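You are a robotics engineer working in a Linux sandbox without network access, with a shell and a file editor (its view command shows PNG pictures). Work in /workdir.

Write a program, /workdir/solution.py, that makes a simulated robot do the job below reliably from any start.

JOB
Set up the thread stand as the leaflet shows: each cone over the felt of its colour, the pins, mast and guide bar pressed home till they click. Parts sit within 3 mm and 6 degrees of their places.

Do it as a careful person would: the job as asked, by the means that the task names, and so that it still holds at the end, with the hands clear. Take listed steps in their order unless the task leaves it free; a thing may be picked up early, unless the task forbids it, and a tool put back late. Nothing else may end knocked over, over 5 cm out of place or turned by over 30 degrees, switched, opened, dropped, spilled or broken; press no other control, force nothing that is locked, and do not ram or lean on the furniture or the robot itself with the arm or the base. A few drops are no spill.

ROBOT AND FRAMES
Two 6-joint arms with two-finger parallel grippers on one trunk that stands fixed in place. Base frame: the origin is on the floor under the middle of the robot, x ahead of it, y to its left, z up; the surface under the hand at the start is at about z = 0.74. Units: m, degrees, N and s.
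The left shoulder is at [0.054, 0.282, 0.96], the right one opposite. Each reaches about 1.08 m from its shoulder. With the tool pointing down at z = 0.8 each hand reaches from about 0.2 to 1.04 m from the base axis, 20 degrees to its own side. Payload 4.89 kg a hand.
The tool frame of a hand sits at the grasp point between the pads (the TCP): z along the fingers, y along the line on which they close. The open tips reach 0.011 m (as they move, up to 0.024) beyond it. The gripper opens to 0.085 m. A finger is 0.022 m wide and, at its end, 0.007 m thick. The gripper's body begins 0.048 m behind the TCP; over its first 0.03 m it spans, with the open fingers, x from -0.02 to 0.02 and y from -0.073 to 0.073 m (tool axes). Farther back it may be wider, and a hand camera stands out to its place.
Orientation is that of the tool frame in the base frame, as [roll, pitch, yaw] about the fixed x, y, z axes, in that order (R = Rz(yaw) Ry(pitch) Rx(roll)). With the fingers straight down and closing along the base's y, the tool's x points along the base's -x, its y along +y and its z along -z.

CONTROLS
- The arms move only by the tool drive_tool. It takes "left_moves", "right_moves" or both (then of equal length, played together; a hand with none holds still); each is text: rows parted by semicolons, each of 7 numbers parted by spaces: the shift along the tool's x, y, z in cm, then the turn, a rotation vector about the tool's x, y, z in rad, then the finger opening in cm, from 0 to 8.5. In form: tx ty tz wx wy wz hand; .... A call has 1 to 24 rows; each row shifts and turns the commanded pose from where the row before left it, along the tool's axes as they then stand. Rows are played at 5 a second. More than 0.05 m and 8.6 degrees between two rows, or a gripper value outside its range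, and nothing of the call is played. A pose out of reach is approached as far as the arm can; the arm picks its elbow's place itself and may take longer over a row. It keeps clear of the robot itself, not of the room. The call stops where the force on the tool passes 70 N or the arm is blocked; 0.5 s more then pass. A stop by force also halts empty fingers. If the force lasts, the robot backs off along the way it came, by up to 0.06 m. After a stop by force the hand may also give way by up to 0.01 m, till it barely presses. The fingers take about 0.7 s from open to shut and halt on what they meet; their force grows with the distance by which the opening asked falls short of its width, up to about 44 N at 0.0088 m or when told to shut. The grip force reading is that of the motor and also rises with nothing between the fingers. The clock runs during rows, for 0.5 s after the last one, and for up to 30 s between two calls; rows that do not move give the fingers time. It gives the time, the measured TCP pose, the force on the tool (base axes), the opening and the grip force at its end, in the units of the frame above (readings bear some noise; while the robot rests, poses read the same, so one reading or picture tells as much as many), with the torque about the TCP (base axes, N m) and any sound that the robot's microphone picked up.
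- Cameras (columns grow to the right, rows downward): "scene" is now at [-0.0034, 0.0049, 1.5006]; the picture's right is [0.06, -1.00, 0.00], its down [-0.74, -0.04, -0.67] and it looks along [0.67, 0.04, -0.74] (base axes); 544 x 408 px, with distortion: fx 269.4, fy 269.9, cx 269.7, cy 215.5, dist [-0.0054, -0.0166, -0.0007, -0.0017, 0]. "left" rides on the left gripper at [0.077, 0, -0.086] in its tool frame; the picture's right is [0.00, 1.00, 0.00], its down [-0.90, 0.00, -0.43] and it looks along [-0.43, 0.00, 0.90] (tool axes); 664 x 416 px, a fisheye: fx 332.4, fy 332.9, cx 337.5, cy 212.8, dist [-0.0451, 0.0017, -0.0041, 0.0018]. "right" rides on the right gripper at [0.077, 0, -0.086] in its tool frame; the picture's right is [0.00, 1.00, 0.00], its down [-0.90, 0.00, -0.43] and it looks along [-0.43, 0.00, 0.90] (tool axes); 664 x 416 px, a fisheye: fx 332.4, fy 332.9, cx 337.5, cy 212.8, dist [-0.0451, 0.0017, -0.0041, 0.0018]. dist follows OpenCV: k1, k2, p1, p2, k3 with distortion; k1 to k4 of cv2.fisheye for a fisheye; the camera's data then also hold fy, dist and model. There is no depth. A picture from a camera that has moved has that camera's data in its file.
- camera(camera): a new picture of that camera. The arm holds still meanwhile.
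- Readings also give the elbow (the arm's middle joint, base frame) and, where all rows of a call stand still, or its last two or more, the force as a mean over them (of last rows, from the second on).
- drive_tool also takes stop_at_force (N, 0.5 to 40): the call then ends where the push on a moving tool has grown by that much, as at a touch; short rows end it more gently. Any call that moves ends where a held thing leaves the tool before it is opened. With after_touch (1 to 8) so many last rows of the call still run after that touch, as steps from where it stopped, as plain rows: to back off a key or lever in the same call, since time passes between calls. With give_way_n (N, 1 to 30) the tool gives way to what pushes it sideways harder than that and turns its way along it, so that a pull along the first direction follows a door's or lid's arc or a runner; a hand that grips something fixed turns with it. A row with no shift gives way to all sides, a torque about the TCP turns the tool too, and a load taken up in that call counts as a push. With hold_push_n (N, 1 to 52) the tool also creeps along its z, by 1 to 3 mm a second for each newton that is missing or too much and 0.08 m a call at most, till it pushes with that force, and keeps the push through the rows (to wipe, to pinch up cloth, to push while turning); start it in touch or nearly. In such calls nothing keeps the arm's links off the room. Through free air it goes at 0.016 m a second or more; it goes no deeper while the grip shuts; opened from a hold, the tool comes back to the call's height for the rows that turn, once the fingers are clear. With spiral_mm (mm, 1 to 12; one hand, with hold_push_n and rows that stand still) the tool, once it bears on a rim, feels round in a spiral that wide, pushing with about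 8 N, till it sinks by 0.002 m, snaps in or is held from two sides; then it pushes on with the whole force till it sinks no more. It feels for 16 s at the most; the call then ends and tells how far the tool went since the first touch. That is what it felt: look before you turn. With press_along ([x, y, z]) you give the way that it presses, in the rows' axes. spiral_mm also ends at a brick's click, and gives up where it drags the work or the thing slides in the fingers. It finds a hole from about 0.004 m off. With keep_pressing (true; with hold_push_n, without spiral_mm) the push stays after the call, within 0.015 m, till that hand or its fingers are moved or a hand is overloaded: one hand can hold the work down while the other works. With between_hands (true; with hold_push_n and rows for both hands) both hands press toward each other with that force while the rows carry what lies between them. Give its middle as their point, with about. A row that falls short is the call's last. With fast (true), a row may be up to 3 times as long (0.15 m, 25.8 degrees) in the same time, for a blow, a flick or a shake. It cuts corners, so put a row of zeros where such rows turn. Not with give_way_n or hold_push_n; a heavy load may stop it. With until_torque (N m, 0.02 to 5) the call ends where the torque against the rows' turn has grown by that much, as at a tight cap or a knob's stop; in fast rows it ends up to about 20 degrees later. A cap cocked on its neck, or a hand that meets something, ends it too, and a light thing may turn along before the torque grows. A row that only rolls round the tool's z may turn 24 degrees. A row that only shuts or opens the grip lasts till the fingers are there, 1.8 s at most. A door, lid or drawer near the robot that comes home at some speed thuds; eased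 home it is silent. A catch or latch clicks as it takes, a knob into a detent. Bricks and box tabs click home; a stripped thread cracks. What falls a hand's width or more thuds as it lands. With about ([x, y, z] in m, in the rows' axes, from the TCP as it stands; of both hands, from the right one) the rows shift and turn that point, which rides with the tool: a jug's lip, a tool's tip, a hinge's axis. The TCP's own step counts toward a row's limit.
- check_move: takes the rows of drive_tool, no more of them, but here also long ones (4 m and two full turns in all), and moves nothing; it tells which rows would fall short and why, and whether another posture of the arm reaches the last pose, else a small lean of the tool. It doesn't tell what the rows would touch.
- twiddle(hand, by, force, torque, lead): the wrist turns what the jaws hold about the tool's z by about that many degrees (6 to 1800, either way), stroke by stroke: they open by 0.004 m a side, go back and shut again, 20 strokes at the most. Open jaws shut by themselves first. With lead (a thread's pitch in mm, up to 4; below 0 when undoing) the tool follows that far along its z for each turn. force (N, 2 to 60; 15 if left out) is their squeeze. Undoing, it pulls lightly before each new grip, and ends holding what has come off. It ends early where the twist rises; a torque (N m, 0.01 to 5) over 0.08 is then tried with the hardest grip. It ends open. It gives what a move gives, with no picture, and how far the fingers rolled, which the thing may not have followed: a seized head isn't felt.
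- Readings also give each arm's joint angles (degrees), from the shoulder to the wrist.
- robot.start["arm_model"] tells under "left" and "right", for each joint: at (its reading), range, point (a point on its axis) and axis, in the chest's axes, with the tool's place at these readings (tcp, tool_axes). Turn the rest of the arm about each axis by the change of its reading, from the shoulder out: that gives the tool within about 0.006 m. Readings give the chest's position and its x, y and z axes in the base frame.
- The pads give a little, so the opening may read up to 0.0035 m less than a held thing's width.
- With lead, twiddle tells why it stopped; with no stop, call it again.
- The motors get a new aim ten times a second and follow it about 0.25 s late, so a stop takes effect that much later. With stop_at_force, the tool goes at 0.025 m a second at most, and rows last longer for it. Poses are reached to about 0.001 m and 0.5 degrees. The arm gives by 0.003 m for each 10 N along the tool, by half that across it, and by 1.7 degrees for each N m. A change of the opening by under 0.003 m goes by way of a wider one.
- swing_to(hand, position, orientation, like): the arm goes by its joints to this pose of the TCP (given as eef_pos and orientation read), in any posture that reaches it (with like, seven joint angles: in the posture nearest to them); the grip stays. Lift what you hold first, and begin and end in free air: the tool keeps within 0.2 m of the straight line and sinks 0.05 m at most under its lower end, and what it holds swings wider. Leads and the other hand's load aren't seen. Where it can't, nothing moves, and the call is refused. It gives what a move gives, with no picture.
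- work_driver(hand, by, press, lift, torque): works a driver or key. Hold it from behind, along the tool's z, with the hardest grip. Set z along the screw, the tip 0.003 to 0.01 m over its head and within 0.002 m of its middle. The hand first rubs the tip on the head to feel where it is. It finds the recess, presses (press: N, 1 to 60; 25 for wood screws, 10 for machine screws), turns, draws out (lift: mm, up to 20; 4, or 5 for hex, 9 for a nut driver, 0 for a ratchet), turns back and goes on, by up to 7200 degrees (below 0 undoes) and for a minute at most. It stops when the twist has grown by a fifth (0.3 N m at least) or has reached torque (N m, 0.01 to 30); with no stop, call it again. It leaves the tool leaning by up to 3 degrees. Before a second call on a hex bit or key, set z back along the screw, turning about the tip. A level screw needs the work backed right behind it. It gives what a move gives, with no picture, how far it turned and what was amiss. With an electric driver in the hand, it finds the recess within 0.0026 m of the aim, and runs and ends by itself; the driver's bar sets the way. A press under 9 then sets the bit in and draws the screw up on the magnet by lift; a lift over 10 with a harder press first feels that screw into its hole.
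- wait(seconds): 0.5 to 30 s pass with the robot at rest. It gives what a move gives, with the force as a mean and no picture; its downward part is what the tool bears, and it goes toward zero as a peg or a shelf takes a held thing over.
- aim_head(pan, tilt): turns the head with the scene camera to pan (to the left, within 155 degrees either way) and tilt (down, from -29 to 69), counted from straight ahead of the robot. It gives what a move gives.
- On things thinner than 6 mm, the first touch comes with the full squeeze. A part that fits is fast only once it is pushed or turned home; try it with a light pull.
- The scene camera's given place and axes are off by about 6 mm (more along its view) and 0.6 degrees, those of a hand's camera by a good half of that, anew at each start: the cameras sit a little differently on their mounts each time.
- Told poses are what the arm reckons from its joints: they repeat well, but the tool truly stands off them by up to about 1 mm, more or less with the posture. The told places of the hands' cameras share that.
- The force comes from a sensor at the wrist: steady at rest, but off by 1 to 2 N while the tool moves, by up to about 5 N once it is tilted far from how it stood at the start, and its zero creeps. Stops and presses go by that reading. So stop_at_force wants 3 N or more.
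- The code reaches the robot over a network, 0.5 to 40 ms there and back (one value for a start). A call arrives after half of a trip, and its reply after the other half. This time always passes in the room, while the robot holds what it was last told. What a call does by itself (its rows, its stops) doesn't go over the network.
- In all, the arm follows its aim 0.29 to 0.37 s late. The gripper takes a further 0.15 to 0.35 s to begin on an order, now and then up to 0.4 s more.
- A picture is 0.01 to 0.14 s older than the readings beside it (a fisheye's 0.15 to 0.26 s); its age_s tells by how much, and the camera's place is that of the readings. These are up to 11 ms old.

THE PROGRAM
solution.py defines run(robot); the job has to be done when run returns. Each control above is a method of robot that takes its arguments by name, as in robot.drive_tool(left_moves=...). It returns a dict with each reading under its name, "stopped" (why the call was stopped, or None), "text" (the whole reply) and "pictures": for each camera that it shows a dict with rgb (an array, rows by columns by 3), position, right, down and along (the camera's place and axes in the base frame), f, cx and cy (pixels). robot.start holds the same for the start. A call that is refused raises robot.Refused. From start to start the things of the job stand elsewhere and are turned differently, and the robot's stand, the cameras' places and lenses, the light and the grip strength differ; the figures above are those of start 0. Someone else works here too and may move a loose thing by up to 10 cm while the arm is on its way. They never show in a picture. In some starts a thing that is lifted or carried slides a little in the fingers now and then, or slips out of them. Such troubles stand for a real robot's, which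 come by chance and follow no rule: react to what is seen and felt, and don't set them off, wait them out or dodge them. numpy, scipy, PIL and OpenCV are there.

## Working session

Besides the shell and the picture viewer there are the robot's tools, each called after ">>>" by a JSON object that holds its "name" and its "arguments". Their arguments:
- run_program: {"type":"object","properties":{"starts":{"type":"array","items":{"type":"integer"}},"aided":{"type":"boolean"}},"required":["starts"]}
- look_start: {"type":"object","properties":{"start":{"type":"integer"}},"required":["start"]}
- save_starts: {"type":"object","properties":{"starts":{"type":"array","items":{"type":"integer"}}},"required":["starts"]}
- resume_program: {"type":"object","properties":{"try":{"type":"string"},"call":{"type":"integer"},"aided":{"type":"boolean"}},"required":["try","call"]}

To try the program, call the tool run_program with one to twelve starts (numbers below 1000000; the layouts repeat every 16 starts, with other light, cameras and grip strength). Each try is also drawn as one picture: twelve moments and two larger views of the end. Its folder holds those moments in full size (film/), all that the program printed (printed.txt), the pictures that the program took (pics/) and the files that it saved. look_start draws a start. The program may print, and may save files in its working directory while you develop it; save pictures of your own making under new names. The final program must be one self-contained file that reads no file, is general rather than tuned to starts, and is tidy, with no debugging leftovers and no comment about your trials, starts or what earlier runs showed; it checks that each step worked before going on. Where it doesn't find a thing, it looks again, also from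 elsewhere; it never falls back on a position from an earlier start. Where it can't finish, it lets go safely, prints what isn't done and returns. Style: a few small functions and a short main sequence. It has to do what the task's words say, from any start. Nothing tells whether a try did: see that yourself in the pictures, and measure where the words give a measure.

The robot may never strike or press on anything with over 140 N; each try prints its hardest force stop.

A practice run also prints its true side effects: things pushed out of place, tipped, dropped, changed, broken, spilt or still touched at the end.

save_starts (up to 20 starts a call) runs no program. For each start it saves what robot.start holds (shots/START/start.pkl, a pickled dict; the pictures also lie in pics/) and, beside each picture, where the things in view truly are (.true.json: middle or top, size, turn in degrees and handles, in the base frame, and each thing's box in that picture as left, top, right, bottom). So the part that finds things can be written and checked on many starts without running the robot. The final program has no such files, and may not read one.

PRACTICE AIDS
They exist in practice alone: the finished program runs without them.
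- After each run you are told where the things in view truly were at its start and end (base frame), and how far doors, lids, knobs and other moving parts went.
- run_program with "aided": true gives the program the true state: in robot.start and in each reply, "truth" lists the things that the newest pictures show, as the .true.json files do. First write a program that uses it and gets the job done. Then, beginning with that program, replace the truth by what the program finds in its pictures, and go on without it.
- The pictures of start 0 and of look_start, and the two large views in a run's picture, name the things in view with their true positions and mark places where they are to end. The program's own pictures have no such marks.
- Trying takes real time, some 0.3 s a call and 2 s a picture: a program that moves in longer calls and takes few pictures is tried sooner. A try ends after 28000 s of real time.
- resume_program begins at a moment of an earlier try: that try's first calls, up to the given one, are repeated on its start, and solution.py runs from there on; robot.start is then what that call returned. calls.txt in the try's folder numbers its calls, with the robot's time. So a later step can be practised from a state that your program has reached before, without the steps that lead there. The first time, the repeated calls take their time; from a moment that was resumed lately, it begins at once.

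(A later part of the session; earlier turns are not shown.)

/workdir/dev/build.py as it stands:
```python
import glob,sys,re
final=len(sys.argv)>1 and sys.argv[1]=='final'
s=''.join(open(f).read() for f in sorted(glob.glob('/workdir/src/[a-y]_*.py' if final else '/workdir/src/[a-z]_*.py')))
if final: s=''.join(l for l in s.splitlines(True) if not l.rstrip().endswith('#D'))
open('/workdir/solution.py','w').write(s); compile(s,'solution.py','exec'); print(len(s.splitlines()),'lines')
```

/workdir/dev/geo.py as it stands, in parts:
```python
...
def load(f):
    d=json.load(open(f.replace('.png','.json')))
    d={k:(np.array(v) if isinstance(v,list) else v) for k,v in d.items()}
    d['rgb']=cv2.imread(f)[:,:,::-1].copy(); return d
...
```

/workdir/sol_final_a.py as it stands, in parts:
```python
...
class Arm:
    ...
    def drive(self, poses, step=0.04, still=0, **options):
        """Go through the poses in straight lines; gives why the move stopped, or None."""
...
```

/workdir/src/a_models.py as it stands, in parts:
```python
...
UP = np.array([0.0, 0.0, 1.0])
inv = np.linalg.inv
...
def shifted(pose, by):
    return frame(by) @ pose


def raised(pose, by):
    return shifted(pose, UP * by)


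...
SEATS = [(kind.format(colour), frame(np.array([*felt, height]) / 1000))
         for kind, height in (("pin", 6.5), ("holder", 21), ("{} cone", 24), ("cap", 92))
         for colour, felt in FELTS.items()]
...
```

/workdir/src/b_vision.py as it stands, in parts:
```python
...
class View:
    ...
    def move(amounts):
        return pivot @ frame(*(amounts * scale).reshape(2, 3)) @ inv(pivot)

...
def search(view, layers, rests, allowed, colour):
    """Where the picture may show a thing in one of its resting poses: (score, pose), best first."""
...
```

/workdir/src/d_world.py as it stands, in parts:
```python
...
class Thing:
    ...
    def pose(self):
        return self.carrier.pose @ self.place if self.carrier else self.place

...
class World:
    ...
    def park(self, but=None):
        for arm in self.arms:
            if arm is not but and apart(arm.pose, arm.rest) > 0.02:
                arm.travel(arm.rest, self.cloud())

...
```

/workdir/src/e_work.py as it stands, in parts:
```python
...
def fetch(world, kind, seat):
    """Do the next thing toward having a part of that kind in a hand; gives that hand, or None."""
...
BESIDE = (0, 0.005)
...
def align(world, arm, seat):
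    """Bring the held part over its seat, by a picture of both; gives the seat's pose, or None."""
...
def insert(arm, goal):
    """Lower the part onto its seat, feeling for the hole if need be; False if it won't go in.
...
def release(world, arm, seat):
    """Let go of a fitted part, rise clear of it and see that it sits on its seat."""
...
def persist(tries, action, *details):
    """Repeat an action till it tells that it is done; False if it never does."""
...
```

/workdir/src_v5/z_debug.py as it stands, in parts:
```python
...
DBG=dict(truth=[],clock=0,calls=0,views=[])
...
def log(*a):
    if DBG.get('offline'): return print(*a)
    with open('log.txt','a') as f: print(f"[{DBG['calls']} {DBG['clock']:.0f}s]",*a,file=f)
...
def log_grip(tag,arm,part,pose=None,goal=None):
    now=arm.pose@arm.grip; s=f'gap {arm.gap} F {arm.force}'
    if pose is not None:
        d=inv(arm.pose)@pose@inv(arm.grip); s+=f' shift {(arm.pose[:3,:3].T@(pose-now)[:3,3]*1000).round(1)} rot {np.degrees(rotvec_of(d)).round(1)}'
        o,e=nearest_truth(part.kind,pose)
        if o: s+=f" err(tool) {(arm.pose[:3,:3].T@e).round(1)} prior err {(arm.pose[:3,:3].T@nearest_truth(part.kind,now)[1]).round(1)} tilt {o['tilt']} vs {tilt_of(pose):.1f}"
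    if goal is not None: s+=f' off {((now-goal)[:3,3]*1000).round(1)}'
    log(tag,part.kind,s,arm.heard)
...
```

```bash
cd /workdir && grep -v "travel\|guess\|survey" runs/014_start69/log.txt | cut -c1-210 | sed -n 10,62p
```

```text
[29 58s] calibration right [-2.56  0.27 -0.83] [-0.26  0.38 -0.54] [0.19 0.37 0.56]
[34 77s] carrier block 0.62 [0.6734 0.2076 0.7409] -93.5 err [0.4 0.6 0.9] yaw 1.5 tilt 0
[34 77s] plan pin: left cost 0.3 lean 0 roll -4
[37 91s] measured pin 1.00 [0.5848 0.2138 0.752 ] -93.5 err [ 0.8 -1.2  0.5] yaw 1.5 tilt 0
[40 96s] shut pin gap 0.008 F [-0.4  0.9  0.3] 
[45 102s] in hand 0.91 pin gap 0.008 F [-0.9  0.2  0.7] shift [-0.4 -0.7  0.1] rot [ 0. -0. -0.] err(tool) [-1.4 -1.4  0.7] prior err [-1.  -0.7  0.6] tilt 0 vs 0.2 
[45 102s] carrier base 0.99 [0.46   0.0297 0.74  ] 84.4 err [-0.  -0.3  0.3] yaw 0.4 tilt 0
[47 106s] lowered pin gap 0.008 F [0.2 0.3 1. ] off [ 1.7  4.6 11.4] 
[49 108s] lowered pin gap 0.008 F [-0.1  0.9  1. ] off [-0.4  0.5 11.2] 
[51 110s] lowered pin gap 0.008 F [0. 1. 1.] off [ 1.  -0.4 11.1] 
[53 113s] lowered pin gap 0.008 F [-0.4  0.9  0.9] off [-1.  -0.3 11.3] 
[55 115s] lowered pin gap 0.008 F [-0.1  0.7  1.5] off [ 0.4 -1.  10.9] 
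[57 117s] lowered pin gap 0.008 F [-0.3  0.5  1. ] off [ 1.3  1.4 11. ] 
[59 120s] lowered pin gap 0.008 F [-0.3 -0.1  1.5] off [-1.2 -1.7 11. ] 
[61 122s] lowered pin gap 0.008 F [-0.2  0.2  0.6] off [-1.3  1.7 11. ] 
[63 124s] lowered pin gap 0.008 F [-0.3  0.6  1.3] off [ 2.9 -1.6 10.8] 
[65 127s] lowered pin gap 0.008 F [0.4 0.5 1.6] off [ 2.4  0.8 10.6] 
[67 129s] lowered pin gap 0.008 F [-0.3  0.4  1.2] off [-3.1 -1.2 10.6] 
[69 132s] lowered pin gap 0.008 F [-0.7  0.7  0.8] off [-1.3  2.  10.5] 
[71 134s] lowered pin gap 0.008 F [-0.2  1.3  1.5] off [ 3.2 -0.6 10.5] 
[73 136s] lowered pin gap 0.008 F [-0.6  0.6  0.8] off [-3.6  0.3 10.3] 
[75 138s] lowered pin gap 0.008 F [-0.3  1.   1.1] off [-0.2 -1.6 10.4] 
[77 141s] lowered pin gap 0.008 F [0.3 0.2 0.7] off [ 0.6  2.5 10.4] 
[79 143s] lowered pin gap 0.008 F [-0.1  0.4  1.1] off [ 1.7 -4.2 10.4] 
[81 146s] lowered pin gap 0.008 F [0.3 0.6 1.4] off [ 0.4  2.9 10.1] 
[83 148s] lowered pin gap 0.008 F [0.4 0.4 0.9] off [-0.8 -2.6 10. ] 
[85 150s] lowered pin gap 0.008 F [0.  0.9 0.8] off [-1.6  3.5  9.8] 
[90 164s] TROUBLE the pin did not go in
[99 180s] study tilt 94 pin 1.19 [ 0.7759 -0.0013  0.7515] -119.9 err [ 0.6 -0.9  0.2] yaw -0.9 tilt 95
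[99 180s] pass pin: left gives, cost 1.6 (0.4 0.3) at [0.    0.019 0.028] lean 0 / 0 meet 47 rolls -103 13 cross 0.0
[103 201s] shut pin gap 0.0075 F [-0.6  0.5  0.2] 
[110 219s] passed pin gap 0.0075 F [-2.1  1.5  2.3] 
[116 232s] in hand 0.74 pin gap 0.0075 F [-0.6  1.1  0.3] shift [-1.2 -1.9 -0. ] rot [ 0.  -0.1  0. ] err(tool) [-1.7  0.1  2.2] prior err [-0.5  1.9  2.2] tilt 1 vs 0.4 
[116 232s] carrier base 1.00 [0.4592 0.0295 0.7401] 84.7 err [-0.8 -0.5  0.3] yaw 0.7 tilt 0
[118 235s] lowered pin gap 0.0075 F [-0.6  0.9  1.1] off [0.8 4.3 9.6] 
[120 238s] lowered pin gap 0.0075 F [-0.6  1.5  0.3] off [-0.  -0.4  9.4] 
[122 240s] lowered pin gap 0.0075 F [-0.8  1.2  0.4] off [1.8 0.3 9.3] 
[124 242s] lowered pin gap 0.0075 F [-0.3  2.   1. ] off [-1.8  0.2  9.4] 
[126 245s] lowered pin gap 0.0075 F [-0.1  1.5  1.2] off [ 0.2 -1.1  9.4] 
[128 247s] lowered pin gap 0.0075 F [0.3 1.3 0.8] off [1.1 0.9 9.3] 
[130 249s] lowered pin gap 0.0075 F [-1.1  1.   1.1] off [-0.7 -1.1  9.3] 
[132 252s] lowered pin gap 0.0075 F [0.1 1.  1.3] off [-0.3  1.   9.1] 
[134 254s] lowered pin gap 0.0075 F [-0.2  1.2  1. ] off [ 2.4 -2.1  9.3] 
[136 256s] lowered pin gap 0.0075 F [-0.3  1.4  1.5] off [2.1 1.5 9.1] 
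[138 259s] lowered pin gap 0.0075 F [0.4 1.6 0.8] off [-2.  -1.   9.3] 
[140 261s] lowered pin gap 0.0075 F [ 0.   1.2 -0.1] off [-2.6  1.4  9.2] 
[142 263s] lowered pin gap 0.0075 F [-1.3  0.7  1.3] off [ 3.4 -0.3  9. ] 
[144 266s] lowered pin gap 0.0075 F [0.2 0.4 1.6] off [-3.3  0.5  9.2] 
[146 268s] lowered pin gap 0.0075 F [-0.5  1.3  1.8] off [-0.5 -2.4  8.9] 
[148 270s] lowered pin gap 0.0075 F [-0.4  0.8  0.8] off [0.5 1.6 9. ] 
[150 273s] lowered pin gap 0.0075 F [0.6 1.3 0.9] off [ 1.4 -2.5  8.9] 
[152 275s] lowered pin gap 0.0075 F [-0.9  0.6  1.5] off [1.4 2.8 9. ] 
[154 278s] lowered pin gap 0.0075 F [-1.2  1.   0.9] off [-1.7 -2.3  8.7] 
```

```bash
cd /workdir && cat dev/pk.py; python3 dev/pk.py 014 pin | cut -c1-220; python3 dev/pk.py 014 mast | cut -c1-220; python3 dev/pk.py 014 bar | cut -c1-220
```

```text
import glob,re,sys
# pk.py run kind : every insertion of that kind
for f in sorted(glob.glob(f'/workdir/runs/{sys.argv[1]}_start*/log.txt')):
    P=[];lean=0
    for l in open(f):
        l=re.sub(' +',' ',l)
        m=re.search(r'plan (.*?): (\w+) .*lean (\d+) roll (\S+)',l)
        if m: lean=int(m[3]);arm=m[2];roll=m[4]
        if 'in hand' in l: ih=re.search(r'in hand (\S+)',l)[1]+' '+(re.search(r'err\(tool\) (\[.*?\])',l) or ['',''])[1]
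        if 'carrier base' in l and not P: cb=re.search(r'base (\S+)',l)[1]+' '+(re.search(r'err (\[.*?\] yaw \S+)',l) or ['',''])[1]
        m=re.search(r'lowered (.*?) gap (\S+).*off \[(.*?)\]',l)
        if m: P.append(m[3].split());k=m[1].split()[-1];gap=m[2]
        elif P and 'drive' not in l:
            if k==sys.argv[2] and len(P)>=int((sys.argv+[0])[3]): print(f[-10:-8],arm[0],lean,roll,gap,'grip',ih,'base',cb,'|',len(P),':',' '.join(p[2] for p in P[:3]+P[3:][-2:]),'at',*P[-1][:2])
            P=[]
66 r 0 7 0.0079 grip 0.71 [-1.3 -0.7 0.1] base 1.00 [-0.1 2.9 -0.2] yaw 2.2 | 2 : 12. 7.3 at -0.2 0.4
66 r 0 4 0.0079 grip 0.69 [-1.5 -0.3 0.2] base 0.96 [-0.7 0.2 0.2] yaw 2.3 | 3 : 11.6 11.6 5.9 at 0.2 1.7
66 l 0 -13 0.0079 grip 0.91 [0.6 0. 0.3] base 1.00 [-0.1 2.1 -0. ] yaw -0.2 | 2 : 11.7 6.3 at 0.2 -0.2
69 l 0 -4 0.008 grip 0.91 [-1.4 -1.4 0.7] base 0.99 [-0. -0.3 0.3] yaw 0.4 | 20 : 11.4 11.2 11.1 10. 9.8 at -1.6 3.5
69 l 0 -4 0.0075 grip 0.74 [-1.7 0.1 2.2] base 1.00 [-0.8 -0.5 0.3] yaw 0.7 | 20 : 9.6 9.4 9.3 8.7 8.8 at -0.5 2.8
69 l 0 -4 0.0075 grip 0.84 [-0.7 -0.8 0. ] base 1.00 [-0.3 -1.3 0.3] yaw 0.4 | 20 : 11.6 11.6 11.4 11. 10.8 at -1.2 2.4
69 l 0 -4 0.0075 grip 0.72 [-1.9 -0.5 1.3] base 1.00 [-0.5 -0.4 0.2] yaw 0.6 | 20 : 10.1 10.1 9.9 9.5 9.1 at -1.8 2.2
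69 l 0 -4 0.0075 grip 0.82 [-1.6 -1.4 -0. ] base 1.00 [-0.1 -1.3 0.2] yaw 0.4 | 3 : 11.2 11.2 5.3 at 1.3 -0.3
69 l 0 -4 0.008 grip 0.98 [-1.7 -0.9 0.5] base 1.00 [ 0.5 -1.6 0.2] yaw 0.4 | 3 : 11.3 11.1 6.2 at 2. 0.3
69 l 0 -4 0.008 grip 0.96 [-0.7 -0.4 0.1] base 1.00 [ 0.8 -0.7 0.2] yaw 0.4 | 20 : 11.4 11.3 11.1 7.5 7.3 at -0.9 2.7
69 l 0 -4 0.0075 grip 0.18 [-1.2 1.5 2.1] base 0.98 [ 1.5 -1. 0.4] yaw 0.6 | 6 : 8.8 9. 8.8 9. 5.5 at 0.7 2.2
70 l 0 -7 0.0082 grip 0.96 [-2. -1. 0.3] base 1.00 [ 0.9 -1.2 0.4] yaw 0.5 | 3 : 10.7 10.9 5.7 at 1.3 0.4
70 l 0 -6 0.0075 grip 0.81 [-1.8 -0.5 0.3] base 1.00 [ 0.5 -1.2 0.5] yaw 0.6 | 2 : 2.3 -3.3 at 0.3 0.2
70 l 0 -6 0.0082 grip 0.79 [-1.7 -0.6 0.4] base 1.00 [-0.1 -1.3 0.3] yaw 0.6 | 3 : 11.2 11. 6.1 at 1.4 0.2
66 l 0 -12 0.0161 grip 0.98 [ 0.3 -0.1 -0. ] base 0.87 [-0.4 1.4 0.6] yaw -0.2 | 2 : 11.2 -0.9 at -0.2 -0.6
69 l 0 -3 0.016 grip 0.97 [-1. -0.5 0. ] base 1.00 [ 0.4 -0.3 0.5] yaw 0.3 | 2 : 11.5 -0.5 at 0.7 0.
70 l 0 -5 0.0163 grip 0.91 [-1.7 -1.1 -0.2] base 0.63 [-0.7 -1.6 0.2] yaw 1.2 | 3 : 11.7 11.5 -0.4 at 1.8 -0.3
66 l 0 -12 0.018 grip 0.85 [-0.2 1.3 -2.2] base 0.87 [-0.2 1.5 0.2] yaw -0.2 | 2 : 12.4 1.6 at 0.1 -0.4
69 l 0 28 0.018 grip 0.85 [-1.4 0.7 -1.4] base 0.99 [ 0.4 -0.7 0.4] yaw 0.4 | 2 : 11.4 0.5 at -0.1 -0.2
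70 l 0 85 0.018 grip 0.85 [-0.5 0.5 -0.6] base 0.94 [ 0.5 -0.6 0.4] yaw 0.6 | 2 : 11.4 0.2 at 0. -0.3
```

```bash
cd /workdir && grep -v "travel\|guess\|survey" runs/014_start69/log.txt | cut -c1-210 | sed -n 63,230p | awk '/lowered/{printf "%s ", substr($0, index($0,"off")+4); next} {print ""; print}' | grep -v "^$" | grep -v "study\|pass \|shut\|passed\|measured\|plan\|seated\|collar" | head -60
```

```text
[-0.5  2.8  8.8]  
[161 293s] TROUBLE the pin did not go in
[187 352s] in hand 0.84 pin gap 0.0075 F [-0.6  0.4 -0.2] shift [-0.7  0.7  0. ] rot [-0. -0. -0.] err(tool) [-0.7 -0.8  0. ] prior err [ 0.  -1.5 -0. ] tilt 0 vs 0.4 
[187 352s] carrier base 1.00 [0.4597 0.0298 0.7401] 84.4 err [-0.3 -1.3  0.3] yaw 0.4 tilt 0
[ 0.9  5.4 11.6]  [ 0.2  0.2 11.6]  [ 0.7  0.2 11.4]  [-1.9 -0.2 11.6]  [ 1.1 -0.8 11.4]  [ 0.6  0.7 11.6]  [ 0.  -0.6 11.5]  [-0.9  0.9 11.5]  [ 2.1 -1.4 11.4]  [ 2.6  0.6 11.3]  [-2.6 -1.1 11.4]  [-2.2  1.8 11.1]  [ 2.5 -0.2 11.3]  [-2.5 -0.3 11.2]  [-0.5 -2.5 11.4]  [ 0.7  2.5 11.2]  [ 1.  -2.9 11.1]  [ 2.1  2.2 11.2]  [-2.3 -2.2 11. ]  [-1.2  2.4 10.8]  
[232 414s] TROUBLE the pin did not go in
[260 480s] in hand 0.72 pin gap 0.0075 F [-0.3  1.  -0.1] shift [-2.9 -2.1 -0.1] rot [ 0.  -0.2  0. ] err(tool) [-1.9 -0.5  1.3] prior err [0.8 1.5 1.4] tilt 0 vs 0.5 
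[260 480s] carrier base 1.00 [0.4595 0.0296 0.7399] 84.6 err [-0.5 -0.4  0.2] yaw 0.6 tilt 0
[ 0.8  5.2 10.1]  [-0.8 -0.1 10.1]  [ 1.4 -0.3  9.9]  [-1.2  0.6 10. ]  [ 0.5 -1.4  9.9]  [ 1.1  1.1 10. ]  [-1.  -1.6 10. ]  [-0.8  1.6 10. ]  [ 2.4 -1.7  9.8]  [2.5 0.8 9.8]  [-1.6 -0.3  9.6]  [-2.   1.7  9.6]  [ 1.9 -1.   9.6]  [-2.6  0.1  9.9]  [ 0.5 -2.1  9.5]  [0.5 2.5 9.5]  [ 1.3 -3.   9.6]  [1.7 2.6 9.3]  [-1.6 -2.   9.5]  [-1.8  2.2  9.1]  
[305 541s] TROUBLE the pin did not go in
[331 600s] in hand 0.82 pin gap 0.0075 F [-0.6  1.   0.3] shift [-1.5  1.1 -0. ] rot [-0.  -0.1 -0. ] err(tool) [-1.6 -1.4 -0. ] prior err [-0.3 -2.5  0. ] tilt 0 vs 0.3 
[331 600s] carrier base 1.00 [0.4599 0.0297 0.74  ] 84.4 err [-0.1 -1.3  0.2] yaw 0.4 tilt 0
[ 1.6  5.8 11.2]  [-0.2 -0.2 11.2]  [ 1.3 -0.3  5.3]  
[338 610s]   drive left [ 0.464 -0.059  0.825] gap 0.0075 heard snap |  
[338 610s] pressed pin [-0.9  2.8 12.9] [  1.1  -1.1 -16.4] snap
[342 615s] carrier base 1.00 [0.4599 0.0296 0.7399] 84.4 err [-0.1 -1.5  0.2] yaw 0.4 tilt 0
[353 630s] in hand 0.98 pin gap 0.008 F [-0.5  0.6  0.2] shift [-0.  -0.9  0. ] rot [0. 0. 0.] err(tool) [-1.7 -0.9  0.5] prior err [-1.6 -0.1  0.5] tilt 0 vs 0.3 snap
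[353 630s] carrier base 1.00 [0.4605 0.0295 0.7399] 84.4 err [ 0.5 -1.6  0.2] yaw 0.4 tilt 0
[ 0.9  4.8 11.3]  [-0.7  1.1 11.1]  [2.  0.3 6.2]  
[360 641s]   drive left [0.477 0.028 0.827] gap 0.008 heard snap |  
[360 641s] pressed pin [-0.1  2.9 13.3] [  1.   -0.9 -16.2] snap
[364 645s] carrier base 1.00 [0.4605 0.0293 0.7399] 84.4 err [ 0.5 -0.7  0.1] yaw 0.4 tilt 0
[375 660s] in hand 0.96 pin gap 0.008 F [-0.5  1.1 -0.4] shift [ 0.3 -0.9  0. ] rot [0. 0. 0.] err(tool) [-0.7 -0.4  0.1] prior err [-1.   0.5  0.1] tilt 0 vs 0.3 snap
[375 660s] carrier base 1.00 [0.4608 0.0293 0.74  ] 84.4 err [ 0.8 -0.7  0.2] yaw 0.4 tilt 0
[ 1.1  4.8 11.4]  [-0.   0.8 11.3]  [ 1.4 -0.4 11.1]  [-1.3  0.3 11.1]  [ 0.8 -1.9 10.8]  [ 0.8  1.1 10.5]  [-1.3 -1.  10.4]  [-0.1  1.7 10.4]  [ 1.9 -1.5 10.2]  [ 2.5  1.  10. ]  [-2.6 -0.9  9.8]  [-1.8  1.8  9.9]  [ 2.9 -0.3  9.4]  [-3.5  1.   9.1]  [ 0.5 -4.4  8.7]  [-1.1  3.5  8.8]  [ 1.9 -3.   8.3]  [1.9 2.2 8.1]  [-1.6 -2.   7.5]  [-0.9  2.7  7.3]  
[420 720s] TROUBLE the pin did not go in
[432 747s] spotted tilt 94 pin 0.00 [ 0.7681 -0.0019  0.7522] -120.0 err [ 0.8 -0.8  0.1] yaw -4.0 tilt 95
[449 789s] in hand 0.18 pin gap 0.0075 F [-0.6  0.1  0.4] shift [-1.1 -0.4 -0. ] rot [ 0.  -0.1  0. ] err(tool) [-1.2  1.5  2.1] prior err [-0.2  1.9  2.1] tilt 0 vs 0.3 
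[449 789s] carrier base 0.98 [0.4615 0.029  0.7401] 84.6 err [ 1.5 -1.   0.4] yaw 0.6 tilt 0
[0.7 5.2 8.8]  [ 0.3 -0.5  9. ]  [1.3 0.2 8.8]  [-2.1  0.4  8.9]  [ 0.9 -1.3  9. ]  [0.7 2.2 5.5]  
[462 807s]   drive right [0.485 0.115 0.823] gap 0.0075 heard snap |  
[462 807s] pressed pin [-1.9  1.6 13.6] [  0.9   0.8 -18.6] snap
[466 811s] carrier base 1.00 [0.4617 0.0289 0.7398] 84.6 err [ 1.7 -1.1  0.1] yaw 0.6 tilt 0
[478 834s] in hand 0.92 holder gap 0.0253 F [-1.   0.7 -0.1] shift [-0.4 -1.3 -0.2] rot [ 0.   0.1 -0. ] err(tool) [-0.7 -1.2  0.3] prior err [-0.3  0.   0.6] tilt 0 vs 0.2 
[478 834s] carrier base 1.00 [0.4599 0.0297 0.7399] 84.4 err [-0.  -0.3  0.2] yaw 0.4 tilt 0
[-0.1  0.1 15.7]  
[484 843s] carrier base 1.00 [0.4598 0.0297 0.7399] 84.4 err [-0.2 -0.3  0.1] yaw 0.4 tilt 0
[497 868s] in hand 0.92 holder gap 0.0267 F [ 0.   1.  -0.2] shift [-1.3 -0.7 -0.4] rot [ 0.   0.1 -0. ] err(tool) [-1.  -1.6 -0.3] prior err [ 0.3 -0.9  0. ] tilt 0 vs 0.2 snap
[497 868s] carrier base 1.00 [0.4605 0.0289 0.7401] 84.6 err [ 0.5 -1.1  0.4] yaw 0.6 tilt 0
[-0.1 -0.1 16.5]  
[503 877s] carrier base 0.98 [0.4603 0.0292 0.7402] 84.6 err [ 0.3 -0.8  0.4] yaw 0.6 tilt 0
[514 893s] in hand 0.92 holder gap 0.0272 F [-1.1  0.2  0.5] shift [-0.7 -0.7 -0.4] rot [ 0.   0.1 -0. ] err(tool) [-0.8 -0.5 -0. ] prior err [-0.   0.2  0.4] tilt 0 vs 0.3 
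[514 893s] carrier base 0.97 [0.4614 0.0291 0.74  ] 84.6 err [ 1.4 -1.   0.3] yaw 0.6 tilt 0
[ 0.7  0.2 15.7]  
[520 903s] carrier base 0.99 [0.4614 0.0289 0.7401] 84.6 err [ 1.4 -1.1  0.3] yaw 0.6 tilt 0
[532 926s] in hand 0.85 yellow cone gap 0.044 F [-0.6  0.9 -0.6] shift [ 0.3 -0.5 -0.4] rot [-0.  0.  0.] err(tool) [-1.8 -0.8 -0.2] prior err [-2.  -0.3  0.1] tilt 1 vs 0.5 
[532 926s] carrier base 1.00 [0.4599 0.0293 0.7399] 84.4 err [-0.1 -0.7  0.2] yaw 0.4 tilt 0
[ 0.5 -0.7  0.4]  
[538 936s] carrier base 0.99 [0.4599 0.0297 0.7403] 84.4 err [-0.  -0.3  0.6] yaw 0.4 tilt 0
[550 960s] in hand 0.94 green cone gap 0.0425 F [-1.   1.2 -0.3] shift [ 0.2 -0.8 -0.3] rot [ 0.  0. -0.] err(tool) [-0.5 -0.8  0.3] prior err [-0.7 -0.   0.6] tilt 0 vs 0.2 
[550 960s] carrier base 1.00 [0.4604 0.0291 0.74  ] 84.6 err [ 0.4 -0.9  0.2] yaw 0.6 tilt 0
[ 0.1 -0.3  0.2]  
[556 970s] carrier base 0.99 [0.4603 0.0293 0.7403] 84.6 err [ 0.3 -0.7  0.5] yaw 0.6 tilt 0
[567 987s] in hand 0.95 red cone gap 0.0425 F [-1.6  0.6 -0.1] shift [ 0.  -0.3 -0.3] rot [-0.  -0.1 -0. ] err(tool) [-0.3 -1.3 -0.3] prior err [-0.4 -1.  -0. ] tilt 0 vs 0.3 
```

```bash
cd /workdir && cat > dev/holes.py <<'E'
import glob,re,sys,pickle,numpy as np
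def collect(runs,kind='pin'):
    out=[]
    for f in sorted(sum([glob.glob(f'/workdir/runs/{r}_start*/log.txt') for r in runs],[])):
        V={v['n']:v for v in pickle.load(open(f.replace('log.txt','views.pkl'),'rb'))}
        P=[];passed=False;cal={}
        for l in open(f):
            l=re.sub(' +',' ',l)
            num=lambda s:np.array(s.split(),float)
            m=re.search(r'calibration (\w+) \[(.*?)\] \[(.*?)\]',l)
            if m: cal[m[1]]=np.r_[num(m[2]),num(m[3])]
            if ' plan ' in l: passed=False
            if ' pass ' in l or 'turnover' in l: passed=True
            if 'in hand' in l:
                n=int(l[1:].split()[0]); v=V.get(n); share=float(re.search(r'in hand (\S+)',l)[1])
                m=re.search(r'err\(tool\) \[(.*?)\] prior err \[(.*?)\]',l); e=num(m[1]) if m else np.full(3,np.nan); pe=num(m[2]) if m else np.full(3,np.nan)
                sh=num(re.search(r'shift \[(.*?)\]',l)[1])
            if 'carrier base' in l and not P:
                m=re.search(r'err \[(.*?)\]',l); be=num(m[1]) if m else np.full(3,np.nan)
            m=re.search(r'lowered (.*?) gap (\S+).*off \[(.*?)\]',l)
            if m: P.append(num(m[3]));k=m[1].split()[-1]
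            elif P and 'drive' not in l:
                if k==kind and v is not None and len(P)>1 and v['pose'][2,2]<-0.85:
                    P=np.array(P); y=v['pose'][:3,1]; x=np.cross(y,[0,0,-1.]); x/=np.linalg.norm(x); R=np.array([x,y])
                    ok='pressed' in l or 'seated' in l or 'carrier' in l
                    out.append(dict(f=f[14:-8],n=n,arm=v['cam'],P=P@R.T,z=P[:,2],ok=ok,passed=passed,share=share,e=e,pe=pe,be=R@be,bez=be[2],shift=sh,cal=cal.get(v['cam']),lean=np.degrees(np.arccos(-v['pose'][2,2]))))
                P=[]
    return out
if __name__=='__main__':
    D=collect(sys.argv[2].split(','),sys.argv[1])
    np.set_printoptions(precision=2,suppress=True,linewidth=200)
    D=[d for d in D if d['share']>0.65]
    for p in (False,True):
        S=[d for d in D if d['passed']==p]
        if not S: continue
        print('passed',p,len(S),'ok',sum(d['ok'] for d in S),'pokes',np.bincount([len(d['P'])-1 for d in S]))
        H=np.array([d['P'][-1] for d in S if d['ok']]); print(' hit mean',H.mean(0),'sd',H.std(0))
        Rl=np.array([d['be']-d['e'][:2] for d in S]); print(' rel err mean',np.nanmean(Rl,0),np.nanstd(Rl,0))
        print(' hand',np.nanmean([d['e'] for d in S],0),np.nanstd([d['e'] for d in S],0),'prior',np.nanmean([d['pe'] for d in S],0),np.nanstd([d['pe'] for d in S],0),'base',np.nanmean([d['be'] for d in S],0),np.nanstd([d['be'] for d in S],0))
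    from scipy.optimize import minimize
    g=np.stack(np.meshgrid(*[np.arange(-5,5.01,0.1)]*2),-1).reshape(-1,2)
    S=[d for d in D if not d['passed'] and abs(d['z'][0]-11.5)<4]
    def nll(q):
        pr=np.exp(-0.5*(((g-q[:2])/q[2:4])**2).sum(1)); pr/=pr.sum(); t=0
        for d in S:
            h=1/(1+np.exp((np.linalg.norm(g[:,None]-d['P'][1:],axis=2)-q[4])/0.1))
            L=np.prod(1-h[:,:-1],1)*(h[:,-1] if d['ok'] else 1-h[:,-1]); t-=np.log(pr@L+1e-4)
        return t
    r=minimize(nll,[0,0,1,1,.8],method='Nelder-Mead',options=dict(maxfev=250)); print(len(S),r.x,r.fun)
E
python3 dev/holes.py pin 008,009,010,011,012,014
```

```text
passed False 68 ok 65 pokes [ 0 39 22  0  2  0  1  0  0  0  0  0  0  1  0  0  0  0  0  3]
 hit mean [-0.82 -0.01] sd [0.74 0.33]
 rel err mean [0.81 0.01] [1.03 0.55]
 hand [-1.08  0.09  0.04] [1.16 0.9  0.47] prior [-0.81  0.03  0.03] [1.15 0.55 0.47] base [-0.28  0.09] [1.38 1.01]
passed True 10 ok 7 pokes [0 3 2 0 1 0 0 0 1 0 0 0 0 0 0 0 0 0 0 3]
 hit mean [-0.94 -0.04] sd [1.05 0.23]
 rel err mean [ 1.1  -0.05] [1.16 0.5 ]
 hand [-0.57 -0.69  0.04] [1.08 0.68 2.13] prior [-0.1  -0.47  0.03] [0.54 1.86 2.24] base [ 0.53 -0.74] [0.52 0.41]
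66 [-1.14  0.19  0.43  0.66  1.57] 47.545807108470974
```

```bash
cd /workdir && cat > dev/h2.py <<'E'
import sys; sys.path.insert(0,'dev')
from holes import *
np.set_printoptions(precision=1,suppress=True,linewidth=200)
D=collect('005,007,008,009,010,011,012,014'.split(','),sys.argv[1])
D=[d for d in D if d['share']>0.65 and d['P'].shape[0]>1]
for L in range(16):
    for run in sorted({d['f'] for d in D if int(d['f'].split('start')[1])%16==L}):
        S=[d for d in D if d['f']==run]
        print(L,run,' | '.join(f"{d['arm'][0]}{'p' if d['passed'] else ''} {len(d['P'])-1}{'' if d['ok'] else 'X'} ({d['P'][-1][0]:.1f},{d['P'][-1][1]:.1f}) rel({(d['be']-d['e'][:2])[0]:.1f},{(d['be']-d['e'][:2])[1]:.1f})" for d in S[:4]))
E
python3 dev/h2.py pin
```

```text
0 010_start32 l 1 (-0.6,-0.1) rel(0.8,-0.1) | l 1 (-0.6,0.1) rel(-0.6,-0.1)
0 011_start48 l 2 (-1.7,0.2) rel(2.0,0.1) | l 2 (-1.4,-0.0) rel(0.8,0.3)
1 008_start1 l 6 (-1.7,-0.1) rel(1.0,-0.2) | l 1 (-1.2,0.5) rel(1.4,-0.2)
1 009_start17 l 1 (-1.4,-0.1) rel(1.9,-0.2) | l 2 (-0.0,0.3) rel(0.6,0.9)
1 010_start33 l 1 (-1.1,-0.1) rel(1.2,-0.1) | l 1 (-0.4,0.0) rel(0.6,0.2)
1 011_start49 l 2 (-1.1,-0.3) rel(-1.3,0.5) | l 1 (-0.4,-0.4) rel(1.2,0.6) | l 1 (-0.2,-0.4) rel(3.2,-0.1)
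2 009_start18 l 4 (-0.4,-0.7) rel(-0.8,-0.1)
2 010_start34 l 2 (-1.3,0.0) rel(1.4,-0.8) | r 2 (-1.1,0.1) rel(1.5,-0.1)
2 011_start50 l 2 (-1.6,-0.3) rel(0.6,-0.9) | r 1 (-0.1,0.4) rel(0.6,0.2)
2 014_start66 r 1 (-0.4,0.2) rel(-1.6,1.0) | r 2 (-1.7,-0.1) rel(1.3,1.0) | l 1 (-0.2,0.2) rel(1.5,-0.1)
3 008_start3 l 1 (-1.1,-0.1) rel(-0.8,-0.2)
3 009_start19 l 1 (-0.9,0.4) rel(1.0,-0.5)
3 010_start35 l 2 (-1.5,-0.3) rel(0.5,0.4) | l 1 (-0.2,-0.4) rel(0.8,0.1)
3 011_start51 l 19X (1.6,2.7) rel(2.7,-0.9) | l 1 (-0.1,-0.3) rel(-0.8,-0.4)
4 007_start4 l 5 (-0.8,-0.3) rel(1.2,-0.6)
4 010_start36 l 1 (-0.2,0.0) rel(0.5,-0.5) | l 1 (-0.2,-0.2) rel(1.0,-0.6)
4 012_start52 rp 1 (-0.2,0.2) rel(0.3,-0.5)
5 010_start37 l 1 (-0.2,0.0) rel(-2.8,0.8) | l 2 (-1.9,-0.5) rel(1.3,0.7)
5 012_start53 lp 1 (0.2,0.2) rel(-0.3,0.8)
5 014_start69 l 19X (1.9,3.3) rel(1.4,1.1) | rp 19X (0.8,2.8) rel(2.4,-0.7) | lp 19X (1.4,2.2) rel(0.9,-0.5) | rp 19X (2.0,2.1) rel(2.4,0.1)
6 008_start6 l 1 (-0.9,-0.3) rel(1.3,-0.7)
6 010_start38 l 1 (-0.3,-0.2) rel(1.6,-0.3) | l 2 (-1.4,-0.1) rel(1.6,-1.0)
6 012_start54 rp 8 (-3.1,-0.5) rel(2.0,-0.7)
6 014_start70 l 2 (-1.3,0.3) rel(1.2,-0.3) | l 1 (-0.3,0.2) rel(1.4,-0.7) | l 2 (-1.4,0.1) rel(1.9,-0.7)
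7 010_start39 r 2 (-1.5,-0.0) rel(0.6,0.1) | l 1 (-0.3,-0.0) rel(0.4,0.1)
7 012_start55 lp 2 (-0.7,-0.1) rel(-1.1,0.3)
8 009_start24 l 13 (2.9,1.7) rel(0.1,-0.1)
8 011_start40 l 1 (-0.7,0.1) rel(0.9,-0.2) | l 2 (-1.8,-0.0) rel(0.5,0.2)
8 012_start56 lp 1 (-0.1,0.2) rel(0.5,0.4)
9 009_start25 l 4 (-1.0,-0.2) rel(1.5,0.1)
9 011_start41 l 1 (-0.5,-0.2) rel(-1.1,1.1) | l 2 (-1.7,-0.2) rel(1.0,0.8)
9 012_start57 lp 4 (-1.4,-0.2) rel(2.2,0.2)
10 011_start42 l 2 (-1.6,-0.1) rel(1.3,-0.2) | l 1 (-0.4,0.1) rel(-0.5,-0.9)
11 009_start27 l 1 (-1.6,-0.1) rel(-0.1,-0.3)
11 011_start43 l 1 (-0.7,0.1) rel(0.3,0.1) | l 1 (-0.6,-0.2) rel(1.7,0.9)
12 010_start28 l 1 (0.0,-0.1) rel(1.9,-0.3) | l 2 (-1.4,-0.3) rel(1.6,0.9)
12 011_start44 l 1 (-0.5,-0.1) rel(1.0,0.4) | l 1 (-0.4,-0.4) rel(-0.4,0.5)
13 010_start29 l 1 (-0.3,0.3) rel(1.2,-0.8) | l 2 (-1.6,-0.1) rel(1.9,-0.2)
13 011_start45 l 1 (-0.4,-0.1) rel(1.3,-0.4)
14 010_start30 l 2 (-1.4,0.0) rel(0.5,-0.4) | l 1 (-0.8,-0.2) rel(0.0,0.5)
14 011_start46 l 1 (-0.5,-0.0) rel(1.4,-0.1) | l 2 (-1.4,-0.1) rel(1.7,0.3)
15 010_start31 l 1 (-1.0,0.6) rel(0.4,0.6) | l 1 (-0.7,0.1) rel(2.4,0.8)
15 011_start47 l 1 (-0.8,-0.3) rel(1.6,0.2) | l 1 (-0.2,0.0) rel(-0.2,-0.2)
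```

```bash
cd /workdir && sed -i 's/t-=np.log(pr@L+1e-4)/t-=np.log(pr@L+1e-9)/; s/pr=np.exp(-0.5\*(((g-q\[:2\])\/q\[2:4\])\*\*2).sum(1))/pr=(1+(((g-q[:2])\/q[2:4])**2).sum(1)\/4)**-3/; s/\[0,0,1,1,.8\]/[-.7,0.05,.5,.3,.6]/' dev/holes.py && for k in pin mast bar; do echo $k; python3 dev/holes.py $k 005,007,008,009,010,011,012,014; done
```

```text
pin
passed False 69 ok 66 pokes [ 0 39 22  0  2  1  1  0  0  0  0  0  0  1  0  0  0  0  0  3]
 hit mean [-0.82 -0.02] sd [0.73 0.33]
 rel err mean [0.81 0.  ] [1.03 0.55]
 hand [-1.1   0.1   0.04] [1.17 0.9  0.47] prior [-0.82  0.04  0.03] [1.14 0.55 0.47] base [-0.29  0.1 ] [1.37 1.  ]
passed True 10 ok 7 pokes [0 3 2 0 1 0 0 0 1 0 0 0 0 0 0 0 0 0 0 3]
 hit mean [-0.94 -0.04] sd [1.05 0.23]
 rel err mean [ 1.1  -0.05] [1.16 0.5 ]
 hand [-0.57 -0.69  0.04] [1.08 0.68 2.13] prior [-0.1  -0.47  0.03] [0.54 1.86 2.24] base [ 0.53 -0.74] [0.52 0.41]
67 [-1.   -0.   -0.01  0.2   1.01] 26.581814141943077
mast
passed False 7 ok 7 pokes [0 5 1 0 1]
 hit mean [-0.96 -0.2 ] sd [0.66 0.34]
 rel err mean [ 1.15 -0.14] [0.64 0.3 ]
 hand [-1.1  -0.09 -0.11] [0.79 1.12 0.2 ] prior [-0.7  -0.2   0.01] [0.61 0.67 0.16] base [ 0.05 -0.23] [0.76 1.05]
passed True 4 ok 4 pokes [0 3 1]
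 hit mean [-0.29  0.1 ] sd [0.63 0.04]
 rel err mean [ 0.55 -1.25] [0.95 0.57]
 hand [-1.18  0.8  -0.2 ] [0.84 0.42 1.24] prior [-1.07  1.2  -0.28] [1.05 0.6  1.4 ] base [-0.63 -0.45] [0.9  0.53]
7 [-1.71  0.02  0.01  0.02  1.79] 0.17451704453257783
bar
passed False 14 ok 14 pokes [ 0 14]
 hit mean [0.12 0.09] sd [0.34 0.28]
 rel err mean [-0.03  0.05] [0.64 0.39]
 hand [-0.29 -0.33 -1.21] [0.68 1.01 0.48] prior [-0.19 -0.08 -1.28] [0.75 0.49 0.6 ] base [-0.32 -0.28] [0.94 0.95]
passed True 4 ok 4 pokes [0 4]
 hit mean [ 0.   -0.03] sd [0.16 0.48]
 rel err mean [-0.3  -0.17] [0.69 0.4 ]
 hand [-0.65  0.38 -1.08] [0.56 0.94 0.75] prior [-0.2   0.1  -1.07] [1.01 0.31 1.48] base [-0.95  0.21] [0.89 0.94]
14 [ 1.9   0.04 -0.   -0.02  4.12] 1.2778719721131113e-08
```

```bash
cd /workdir && cp src/z_exp.py dev/z_exp_drops.py && cat > src/z_exp.py <<'E'
def capture_test(world):
    rng=np.random.default_rng(1)
    for kind,seat,count in ((*SEATS[0],60),(*SEATS[12],36)):
        arm=None
        while not arm: arm=fetch(world,kind,seat)
        goal=None
        while goal is None: goal=align(world,arm,seat)
        rim=touch_down(arm,goal,BESIDE,0.032,-0.008)
        for i in range(count):
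            r=0.0019*np.sqrt(rng.random()); a=rng.random()*6.283
            poke=np.array([0.001+r*np.cos(a),r*np.sin(a)])
            h=touch_down(arm,goal,poke,rim+0.006,rim-0.005)
            home=goal@inv(arm.grip); off=(arm.pose@arm.grip-goal)[:3,3]; ax=np.array([np.cross(UP,home[:3,1]),home[:3,1]])
            log('MAP',kind,*(poke*1000).round(2),*(ax@off*1000).round(2),round((h-rim)*1000,2),*(ax@arm.force).round(1),arm.force[2],*(DBG['start']*1000).round(2),'snap' in arm.heard)
            if 'snap' in arm.heard: break
            if h<rim-0.002:
                arm.move([raised(arm.pose,0.02)],0.01)
                goal=None
                while goal is None: goal=align(world,arm,seat)
            else: rim=max(rim-0.0002,h)
        persist(3,fit,world,kind,seat) if 'snap' not in arm.heard else release(world,arm,seat)
        arm.heard=''
    world.park()
def touch_down(arm, goal, poke, highest, lowest):
    home = goal @ inv(arm.grip); ax=np.array([np.cross(UP, home[:3, 1]), home[:3, 1], UP])
    start = shifted(home, np.array([*poke, highest]) @ ax)
    arm.move([raised(arm.aim, max((start - arm.aim)[2, 3], 0)), start], 0.015)
    DBG['start']=ax[:2]@(arm.pose@arm.grip-goal)[:3,3]
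    arm.drive([raised(arm.aim, lowest - highest)], 0.005, stop_at_force=4)
    log_grip("lowered", arm, arm.part, goal=goal)
    return (arm.pose - home)[2, 3]
DBG['experiment']=capture_test
E
python3 dev/build.py
```

```text
1708 lines
```

>>> {"name": "run_program", "arguments": {"starts": [69,66,70,51], "aided": true}}

```text
start 69: the program ran to its end; ended at 526 s after 362 calls; force stops 0; side effects: none; picture: runs/015_start69/film.png
truly, at the start (base frame, m): thread stand base middle [0.46, 0.03, 0.749], turned 84.0 degrees; black cone holder middle [0.448, 0.221, 0.757], turned 96.0 degrees; yellow thread cone middle [0.636, -0.047, 0.774], turned 76.0 degrees; blue spool cap middle [0.664, 0.108, 0.747], turned -122.0 degrees; black cone holder middle [0.743, 0.119, 0.757], turned -98.0 degrees; green thread cone middle [0.769, -0.239, 0.774], turned -22.0 degrees; blue spool cap middle [0.833, -0.068, 0.747], turned 1.0 degrees; black cone holder middle [0.563, 0.348, 0.757], turned -22.0 degrees; red thread cone middle [0.452, -0.234, 0.774], turned 113.0 degrees; blue spool cap middle [0.81, -0.164, 0.747], turned 177.0 degrees; spool pin middle [0.584, 0.215, 0.804], turned -95.0 degrees; spool pin middle [0.638, 0.21, 0.804], turned -95.0 degrees; spool pin middle [0.693, 0.206, 0.804], turned -95.0 degrees; flat mast middle [0.758, 0.2, 0.832], turned -95.0 degrees; orange guide bar middle [0.717, 0.321, 0.748], turned 158.0 degrees; wooden pin block middle [0.673, 0.207, 0.752], turned -95.0 degrees
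truly, at the end (base frame, m): thread stand base middle [0.46, 0.03, 0.749], turned 84.0 degrees; black cone holder middle [0.448, 0.221, 0.757], turned 96.0 degrees; yellow thread cone middle [0.636, -0.047, 0.774], turned 76.0 degrees; blue spool cap middle [0.664, 0.108, 0.747], turned -122.0 degrees; black cone holder middle [0.743, 0.119, 0.757], turned -98.0 degrees; green thread cone middle [0.769, -0.239, 0.774], turned -22.0 degrees; blue spool cap middle [0.833, -0.068, 0.747], turned 1.0 degrees; black cone holder middle [0.563, 0.348, 0.757], turned -22.0 degrees; red thread cone middle [0.452, -0.234, 0.774], turned 113.0 degrees; blue spool cap middle [0.81, -0.164, 0.747], turned 177.0 degrees; spool pin middle [0.465, -0.059, 0.799], turned -170.0 degrees; spool pin middle [0.638, 0.21, 0.804], turned -95.0 degrees; spool pin middle [0.693, 0.205, 0.804], turned -95.0 degrees; flat mast middle [0.422, 0.034, 0.827], turned -96.0 degrees; orange guide bar middle [0.717, 0.321, 0.748], turned 158.0 degrees
the pin did not go in

start 66: the program ran to its end; ended at 555 s after 438 calls; force stops 0; side effects: none; picture: runs/015_start66/film.png
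truly, at the start (base frame, m): thread stand base middle [0.59, 0.031, 0.749], turned -3.0 degrees; black cone holder middle [0.737, 0.312, 0.757], turned 69.0 degrees; yellow thread cone middle [0.884, -0.138, 0.774], turned -88.0 degrees; blue spool cap middle [0.798, -0.097, 0.747], turned 36.0 degrees; black cone holder middle [0.52, 0.321, 0.757], turned 82.0 degrees; green thread cone middle [0.602, -0.136, 0.774], turned -177.0 degrees; blue spool cap middle [0.779, -0.317, 0.747], turned 100.0 degrees; black cone holder middle [0.841, 0.43, 0.757], turned 151.0 degrees; red thread cone middle [0.801, 0.066, 0.774], turned -128.0 degrees; blue spool cap middle [0.663, -0.142, 0.747], turned -176.0 degrees; spool pin middle [0.56, 0.168, 0.804], turned -86.0 degrees; spool pin middle [0.615, 0.172, 0.804], turned -86.0 degrees; spool pin middle [0.67, 0.175, 0.804], turned -86.0 degrees; flat mast middle [0.734, 0.179, 0.832], turned -86.0 degrees; orange guide bar middle [0.948, 0.169, 0.748], turned -105.0 degrees; wooden pin block middle [0.65, 0.174, 0.752], turned -86.0 degrees
truly, at the end (base frame, m): thread stand base middle [0.59, 0.031, 0.749], turned -3.0 degrees; black cone holder middle [0.737, 0.312, 0.757], turned 69.0 degrees; yellow thread cone middle [0.884, -0.138, 0.774], turned -88.0 degrees; blue spool cap middle [0.798, -0.097, 0.747], turned 36.0 degrees; black cone holder middle [0.52, 0.321, 0.757], turned 82.0 degrees; green thread cone middle [0.602, -0.136, 0.774], turned -177.0 degrees; blue spool cap middle [0.779, -0.317, 0.747], turned 100.0 degrees; black cone holder middle [0.841, 0.43, 0.757], turned 151.0 degrees; red thread cone middle [0.801, 0.066, 0.774], turned -128.0 degrees; blue spool cap middle [0.663, -0.142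, 0.747], turned -176.0 degrees; spool pin middle [0.501, 0.02, 0.799], turned -35.0 degrees; spool pin middle [0.615, 0.172, 0.804], turned -86.0 degrees; spool pin middle [0.67, 0.175, 0.804], turned -86.0 degrees; flat mast middle [0.591, 0.069, 0.827], turned 177.0 degrees; orange guide bar middle [0.948, 0.169, 0.748], turned -105.0 degrees

start 70: the program ran to its end; ended at 306 s after 210 calls; force stops 0; side effects: none; picture: runs/015_start70/film.png
truly, at the start (base frame, m): thread stand base middle [0.68, 0.128, 0.749], turned -87.0 degrees; black cone holder middle [0.526, 0.143, 0.757], turned -36.0 degrees; yellow thread cone middle [0.949, -0.167, 0.774], turned 126.0 degrees; blue spool cap middle [0.875, -0.043, 0.747], turned -176.0 degrees; black cone holder middle [0.419, 0.266, 0.757], turned 62.0 degrees; green thread cone middle [0.792, -0.122, 0.774], turned -105.0 degrees; blue spool cap middle [0.639, -0.068, 0.747], turned -29.0 degrees; black cone holder middle [0.567, 0.34, 0.757], turned 84.0 degrees; red thread cone middle [0.478, -0.001, 0.774], turned 62.0 degrees; blue spool cap middle [0.671, -0.165, 0.747], turned -104.0 degrees; spool pin middle [0.655, 0.321, 0.804], turned -80.0 degrees; spool pin middle [0.709, 0.33, 0.804], turned -80.0 degrees; spool pin middle [0.763, 0.339, 0.804], turned -80.0 degrees; flat mast middle [0.827, 0.35, 0.832], turned -80.0 degrees; orange guide bar middle [0.813, 0.073, 0.748], turned 80.0 degrees; wooden pin block middle [0.743, 0.336, 0.752], turned -80.0 degrees
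truly, at the end (base frame, m): thread stand base middle [0.68, 0.127, 0.749], turned -87.0 degrees; black cone holder middle [0.526, 0.143, 0.757], turned -36.0 degrees; yellow thread cone middle [0.949, -0.167, 0.774], turned 126.0 degrees; blue spool cap middle [0.875, -0.043, 0.747], turned -176.0 degrees; black cone holder middle [0.419, 0.266, 0.757], turned 62.0 degrees; green thread cone middle [0.792, -0.122, 0.774], turned -105.0 degrees; blue spool cap middle [0.639, -0.068, 0.747], turned -29.0 degrees; black cone holder middle [0.567, 0.34, 0.757], turned 84.0 degrees; red thread cone middle [0.478, -0.001, 0.774], turned 62.0 degrees; blue spool cap middle [0.671, -0.165, 0.747], turned -104.0 degrees; spool pin middle [0.66, 0.215, 0.799], turned -71.0 degrees; spool pin middle [0.709, 0.33, 0.804], turned -80.0 degrees; spool pin middle [0.763, 0.339, 0.804], turned -80.0 degrees; flat mast middle [0.717, 0.13, 0.827], turned -86.0 degrees; orange guide bar middle [0.813, 0.073, 0.748], turned 80.0 degrees

start 51: the program ran to its end; ended at 507 s after 372 calls; force stops 0; side effects: none; picture: runs/015_start51/film.png
truly, at the start (base frame, m): thread stand base middle [0.732, 0.013, 0.749], turned -86.0 degrees; black cone holder middle [0.764, 0.45, 0.757], turned -150.0 degrees; yellow thread cone middle [0.757, -0.189, 0.774], turned 177.0 degrees; blue spool cap middle [0.86, -0.305, 0.747], turned -172.0 degrees; black cone holder middle [0.457, 0.263, 0.757], turned 31.0 degrees; green thread cone middle [0.474, -0.107, 0.774], turned 22.0 degrees; blue spool cap middle [0.657, -0.274, 0.747], turned -95.0 degrees; black cone holder middle [0.556, 0.205, 0.757], turned -107.0 degrees; red thread cone middle [0.613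, 0.115, 0.774], turned 81.0 degrees; blue spool cap middle [0.898, 0.024, 0.747], turned 169.0 degrees; spool pin middle [0.677, 0.323, 0.804], turned -111.0 degrees; spool pin middle [0.728, 0.304, 0.804], turned -111.0 degrees; spool pin middle [0.78, 0.284, 0.804], turned -111.0 degrees; flat mast middle [0.84, 0.262, 0.832], turned -111.0 degrees; orange guide bar middle [0.611, -0.074, 0.748], turned 82.0 degrees; wooden pin block middle [0.761, 0.291, 0.752], turned -111.0 degrees
truly, at the end (base frame, m): thread stand base middle [0.732, 0.013, 0.749], turned -86.0 degrees; black cone holder middle [0.764, 0.45, 0.757], turned -150.0 degrees; yellow thread cone middle [0.757, -0.189, 0.774], turned 177.0 degrees; blue spool cap middle [0.86, -0.305, 0.747], turned -172.0 degrees; black cone holder middle [0.457, 0.263, 0.757], turned 31.0 degrees; green thread cone middle [0.474, -0.107, 0.774], turned 22.0 degrees; blue spool cap middle [0.657, -0.274, 0.747], turned -95.0 degrees; black cone holder middle [0.556, 0.205, 0.757], turned -107.0 degrees; red thread cone middle [0.613, 0.115, 0.774], turned 81.0 degrees; blue spool cap middle [0.898, 0.024, 0.747], turned 169.0 degrees; spool pin middle [0.712, 0.1, 0.799], turned 166.0 degrees; spool pin middle [0.728, 0.304, 0.804], turned -111.0 degrees; spool pin middle [0.78, 0.284, 0.804], turned -111.0 degrees; flat mast middle [0.77, 0.016, 0.827], turned -87.0 degrees; orange guide bar middle [0.611, -0.074, 0.748], turned 82.0 degrees
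the pin did not go in
```

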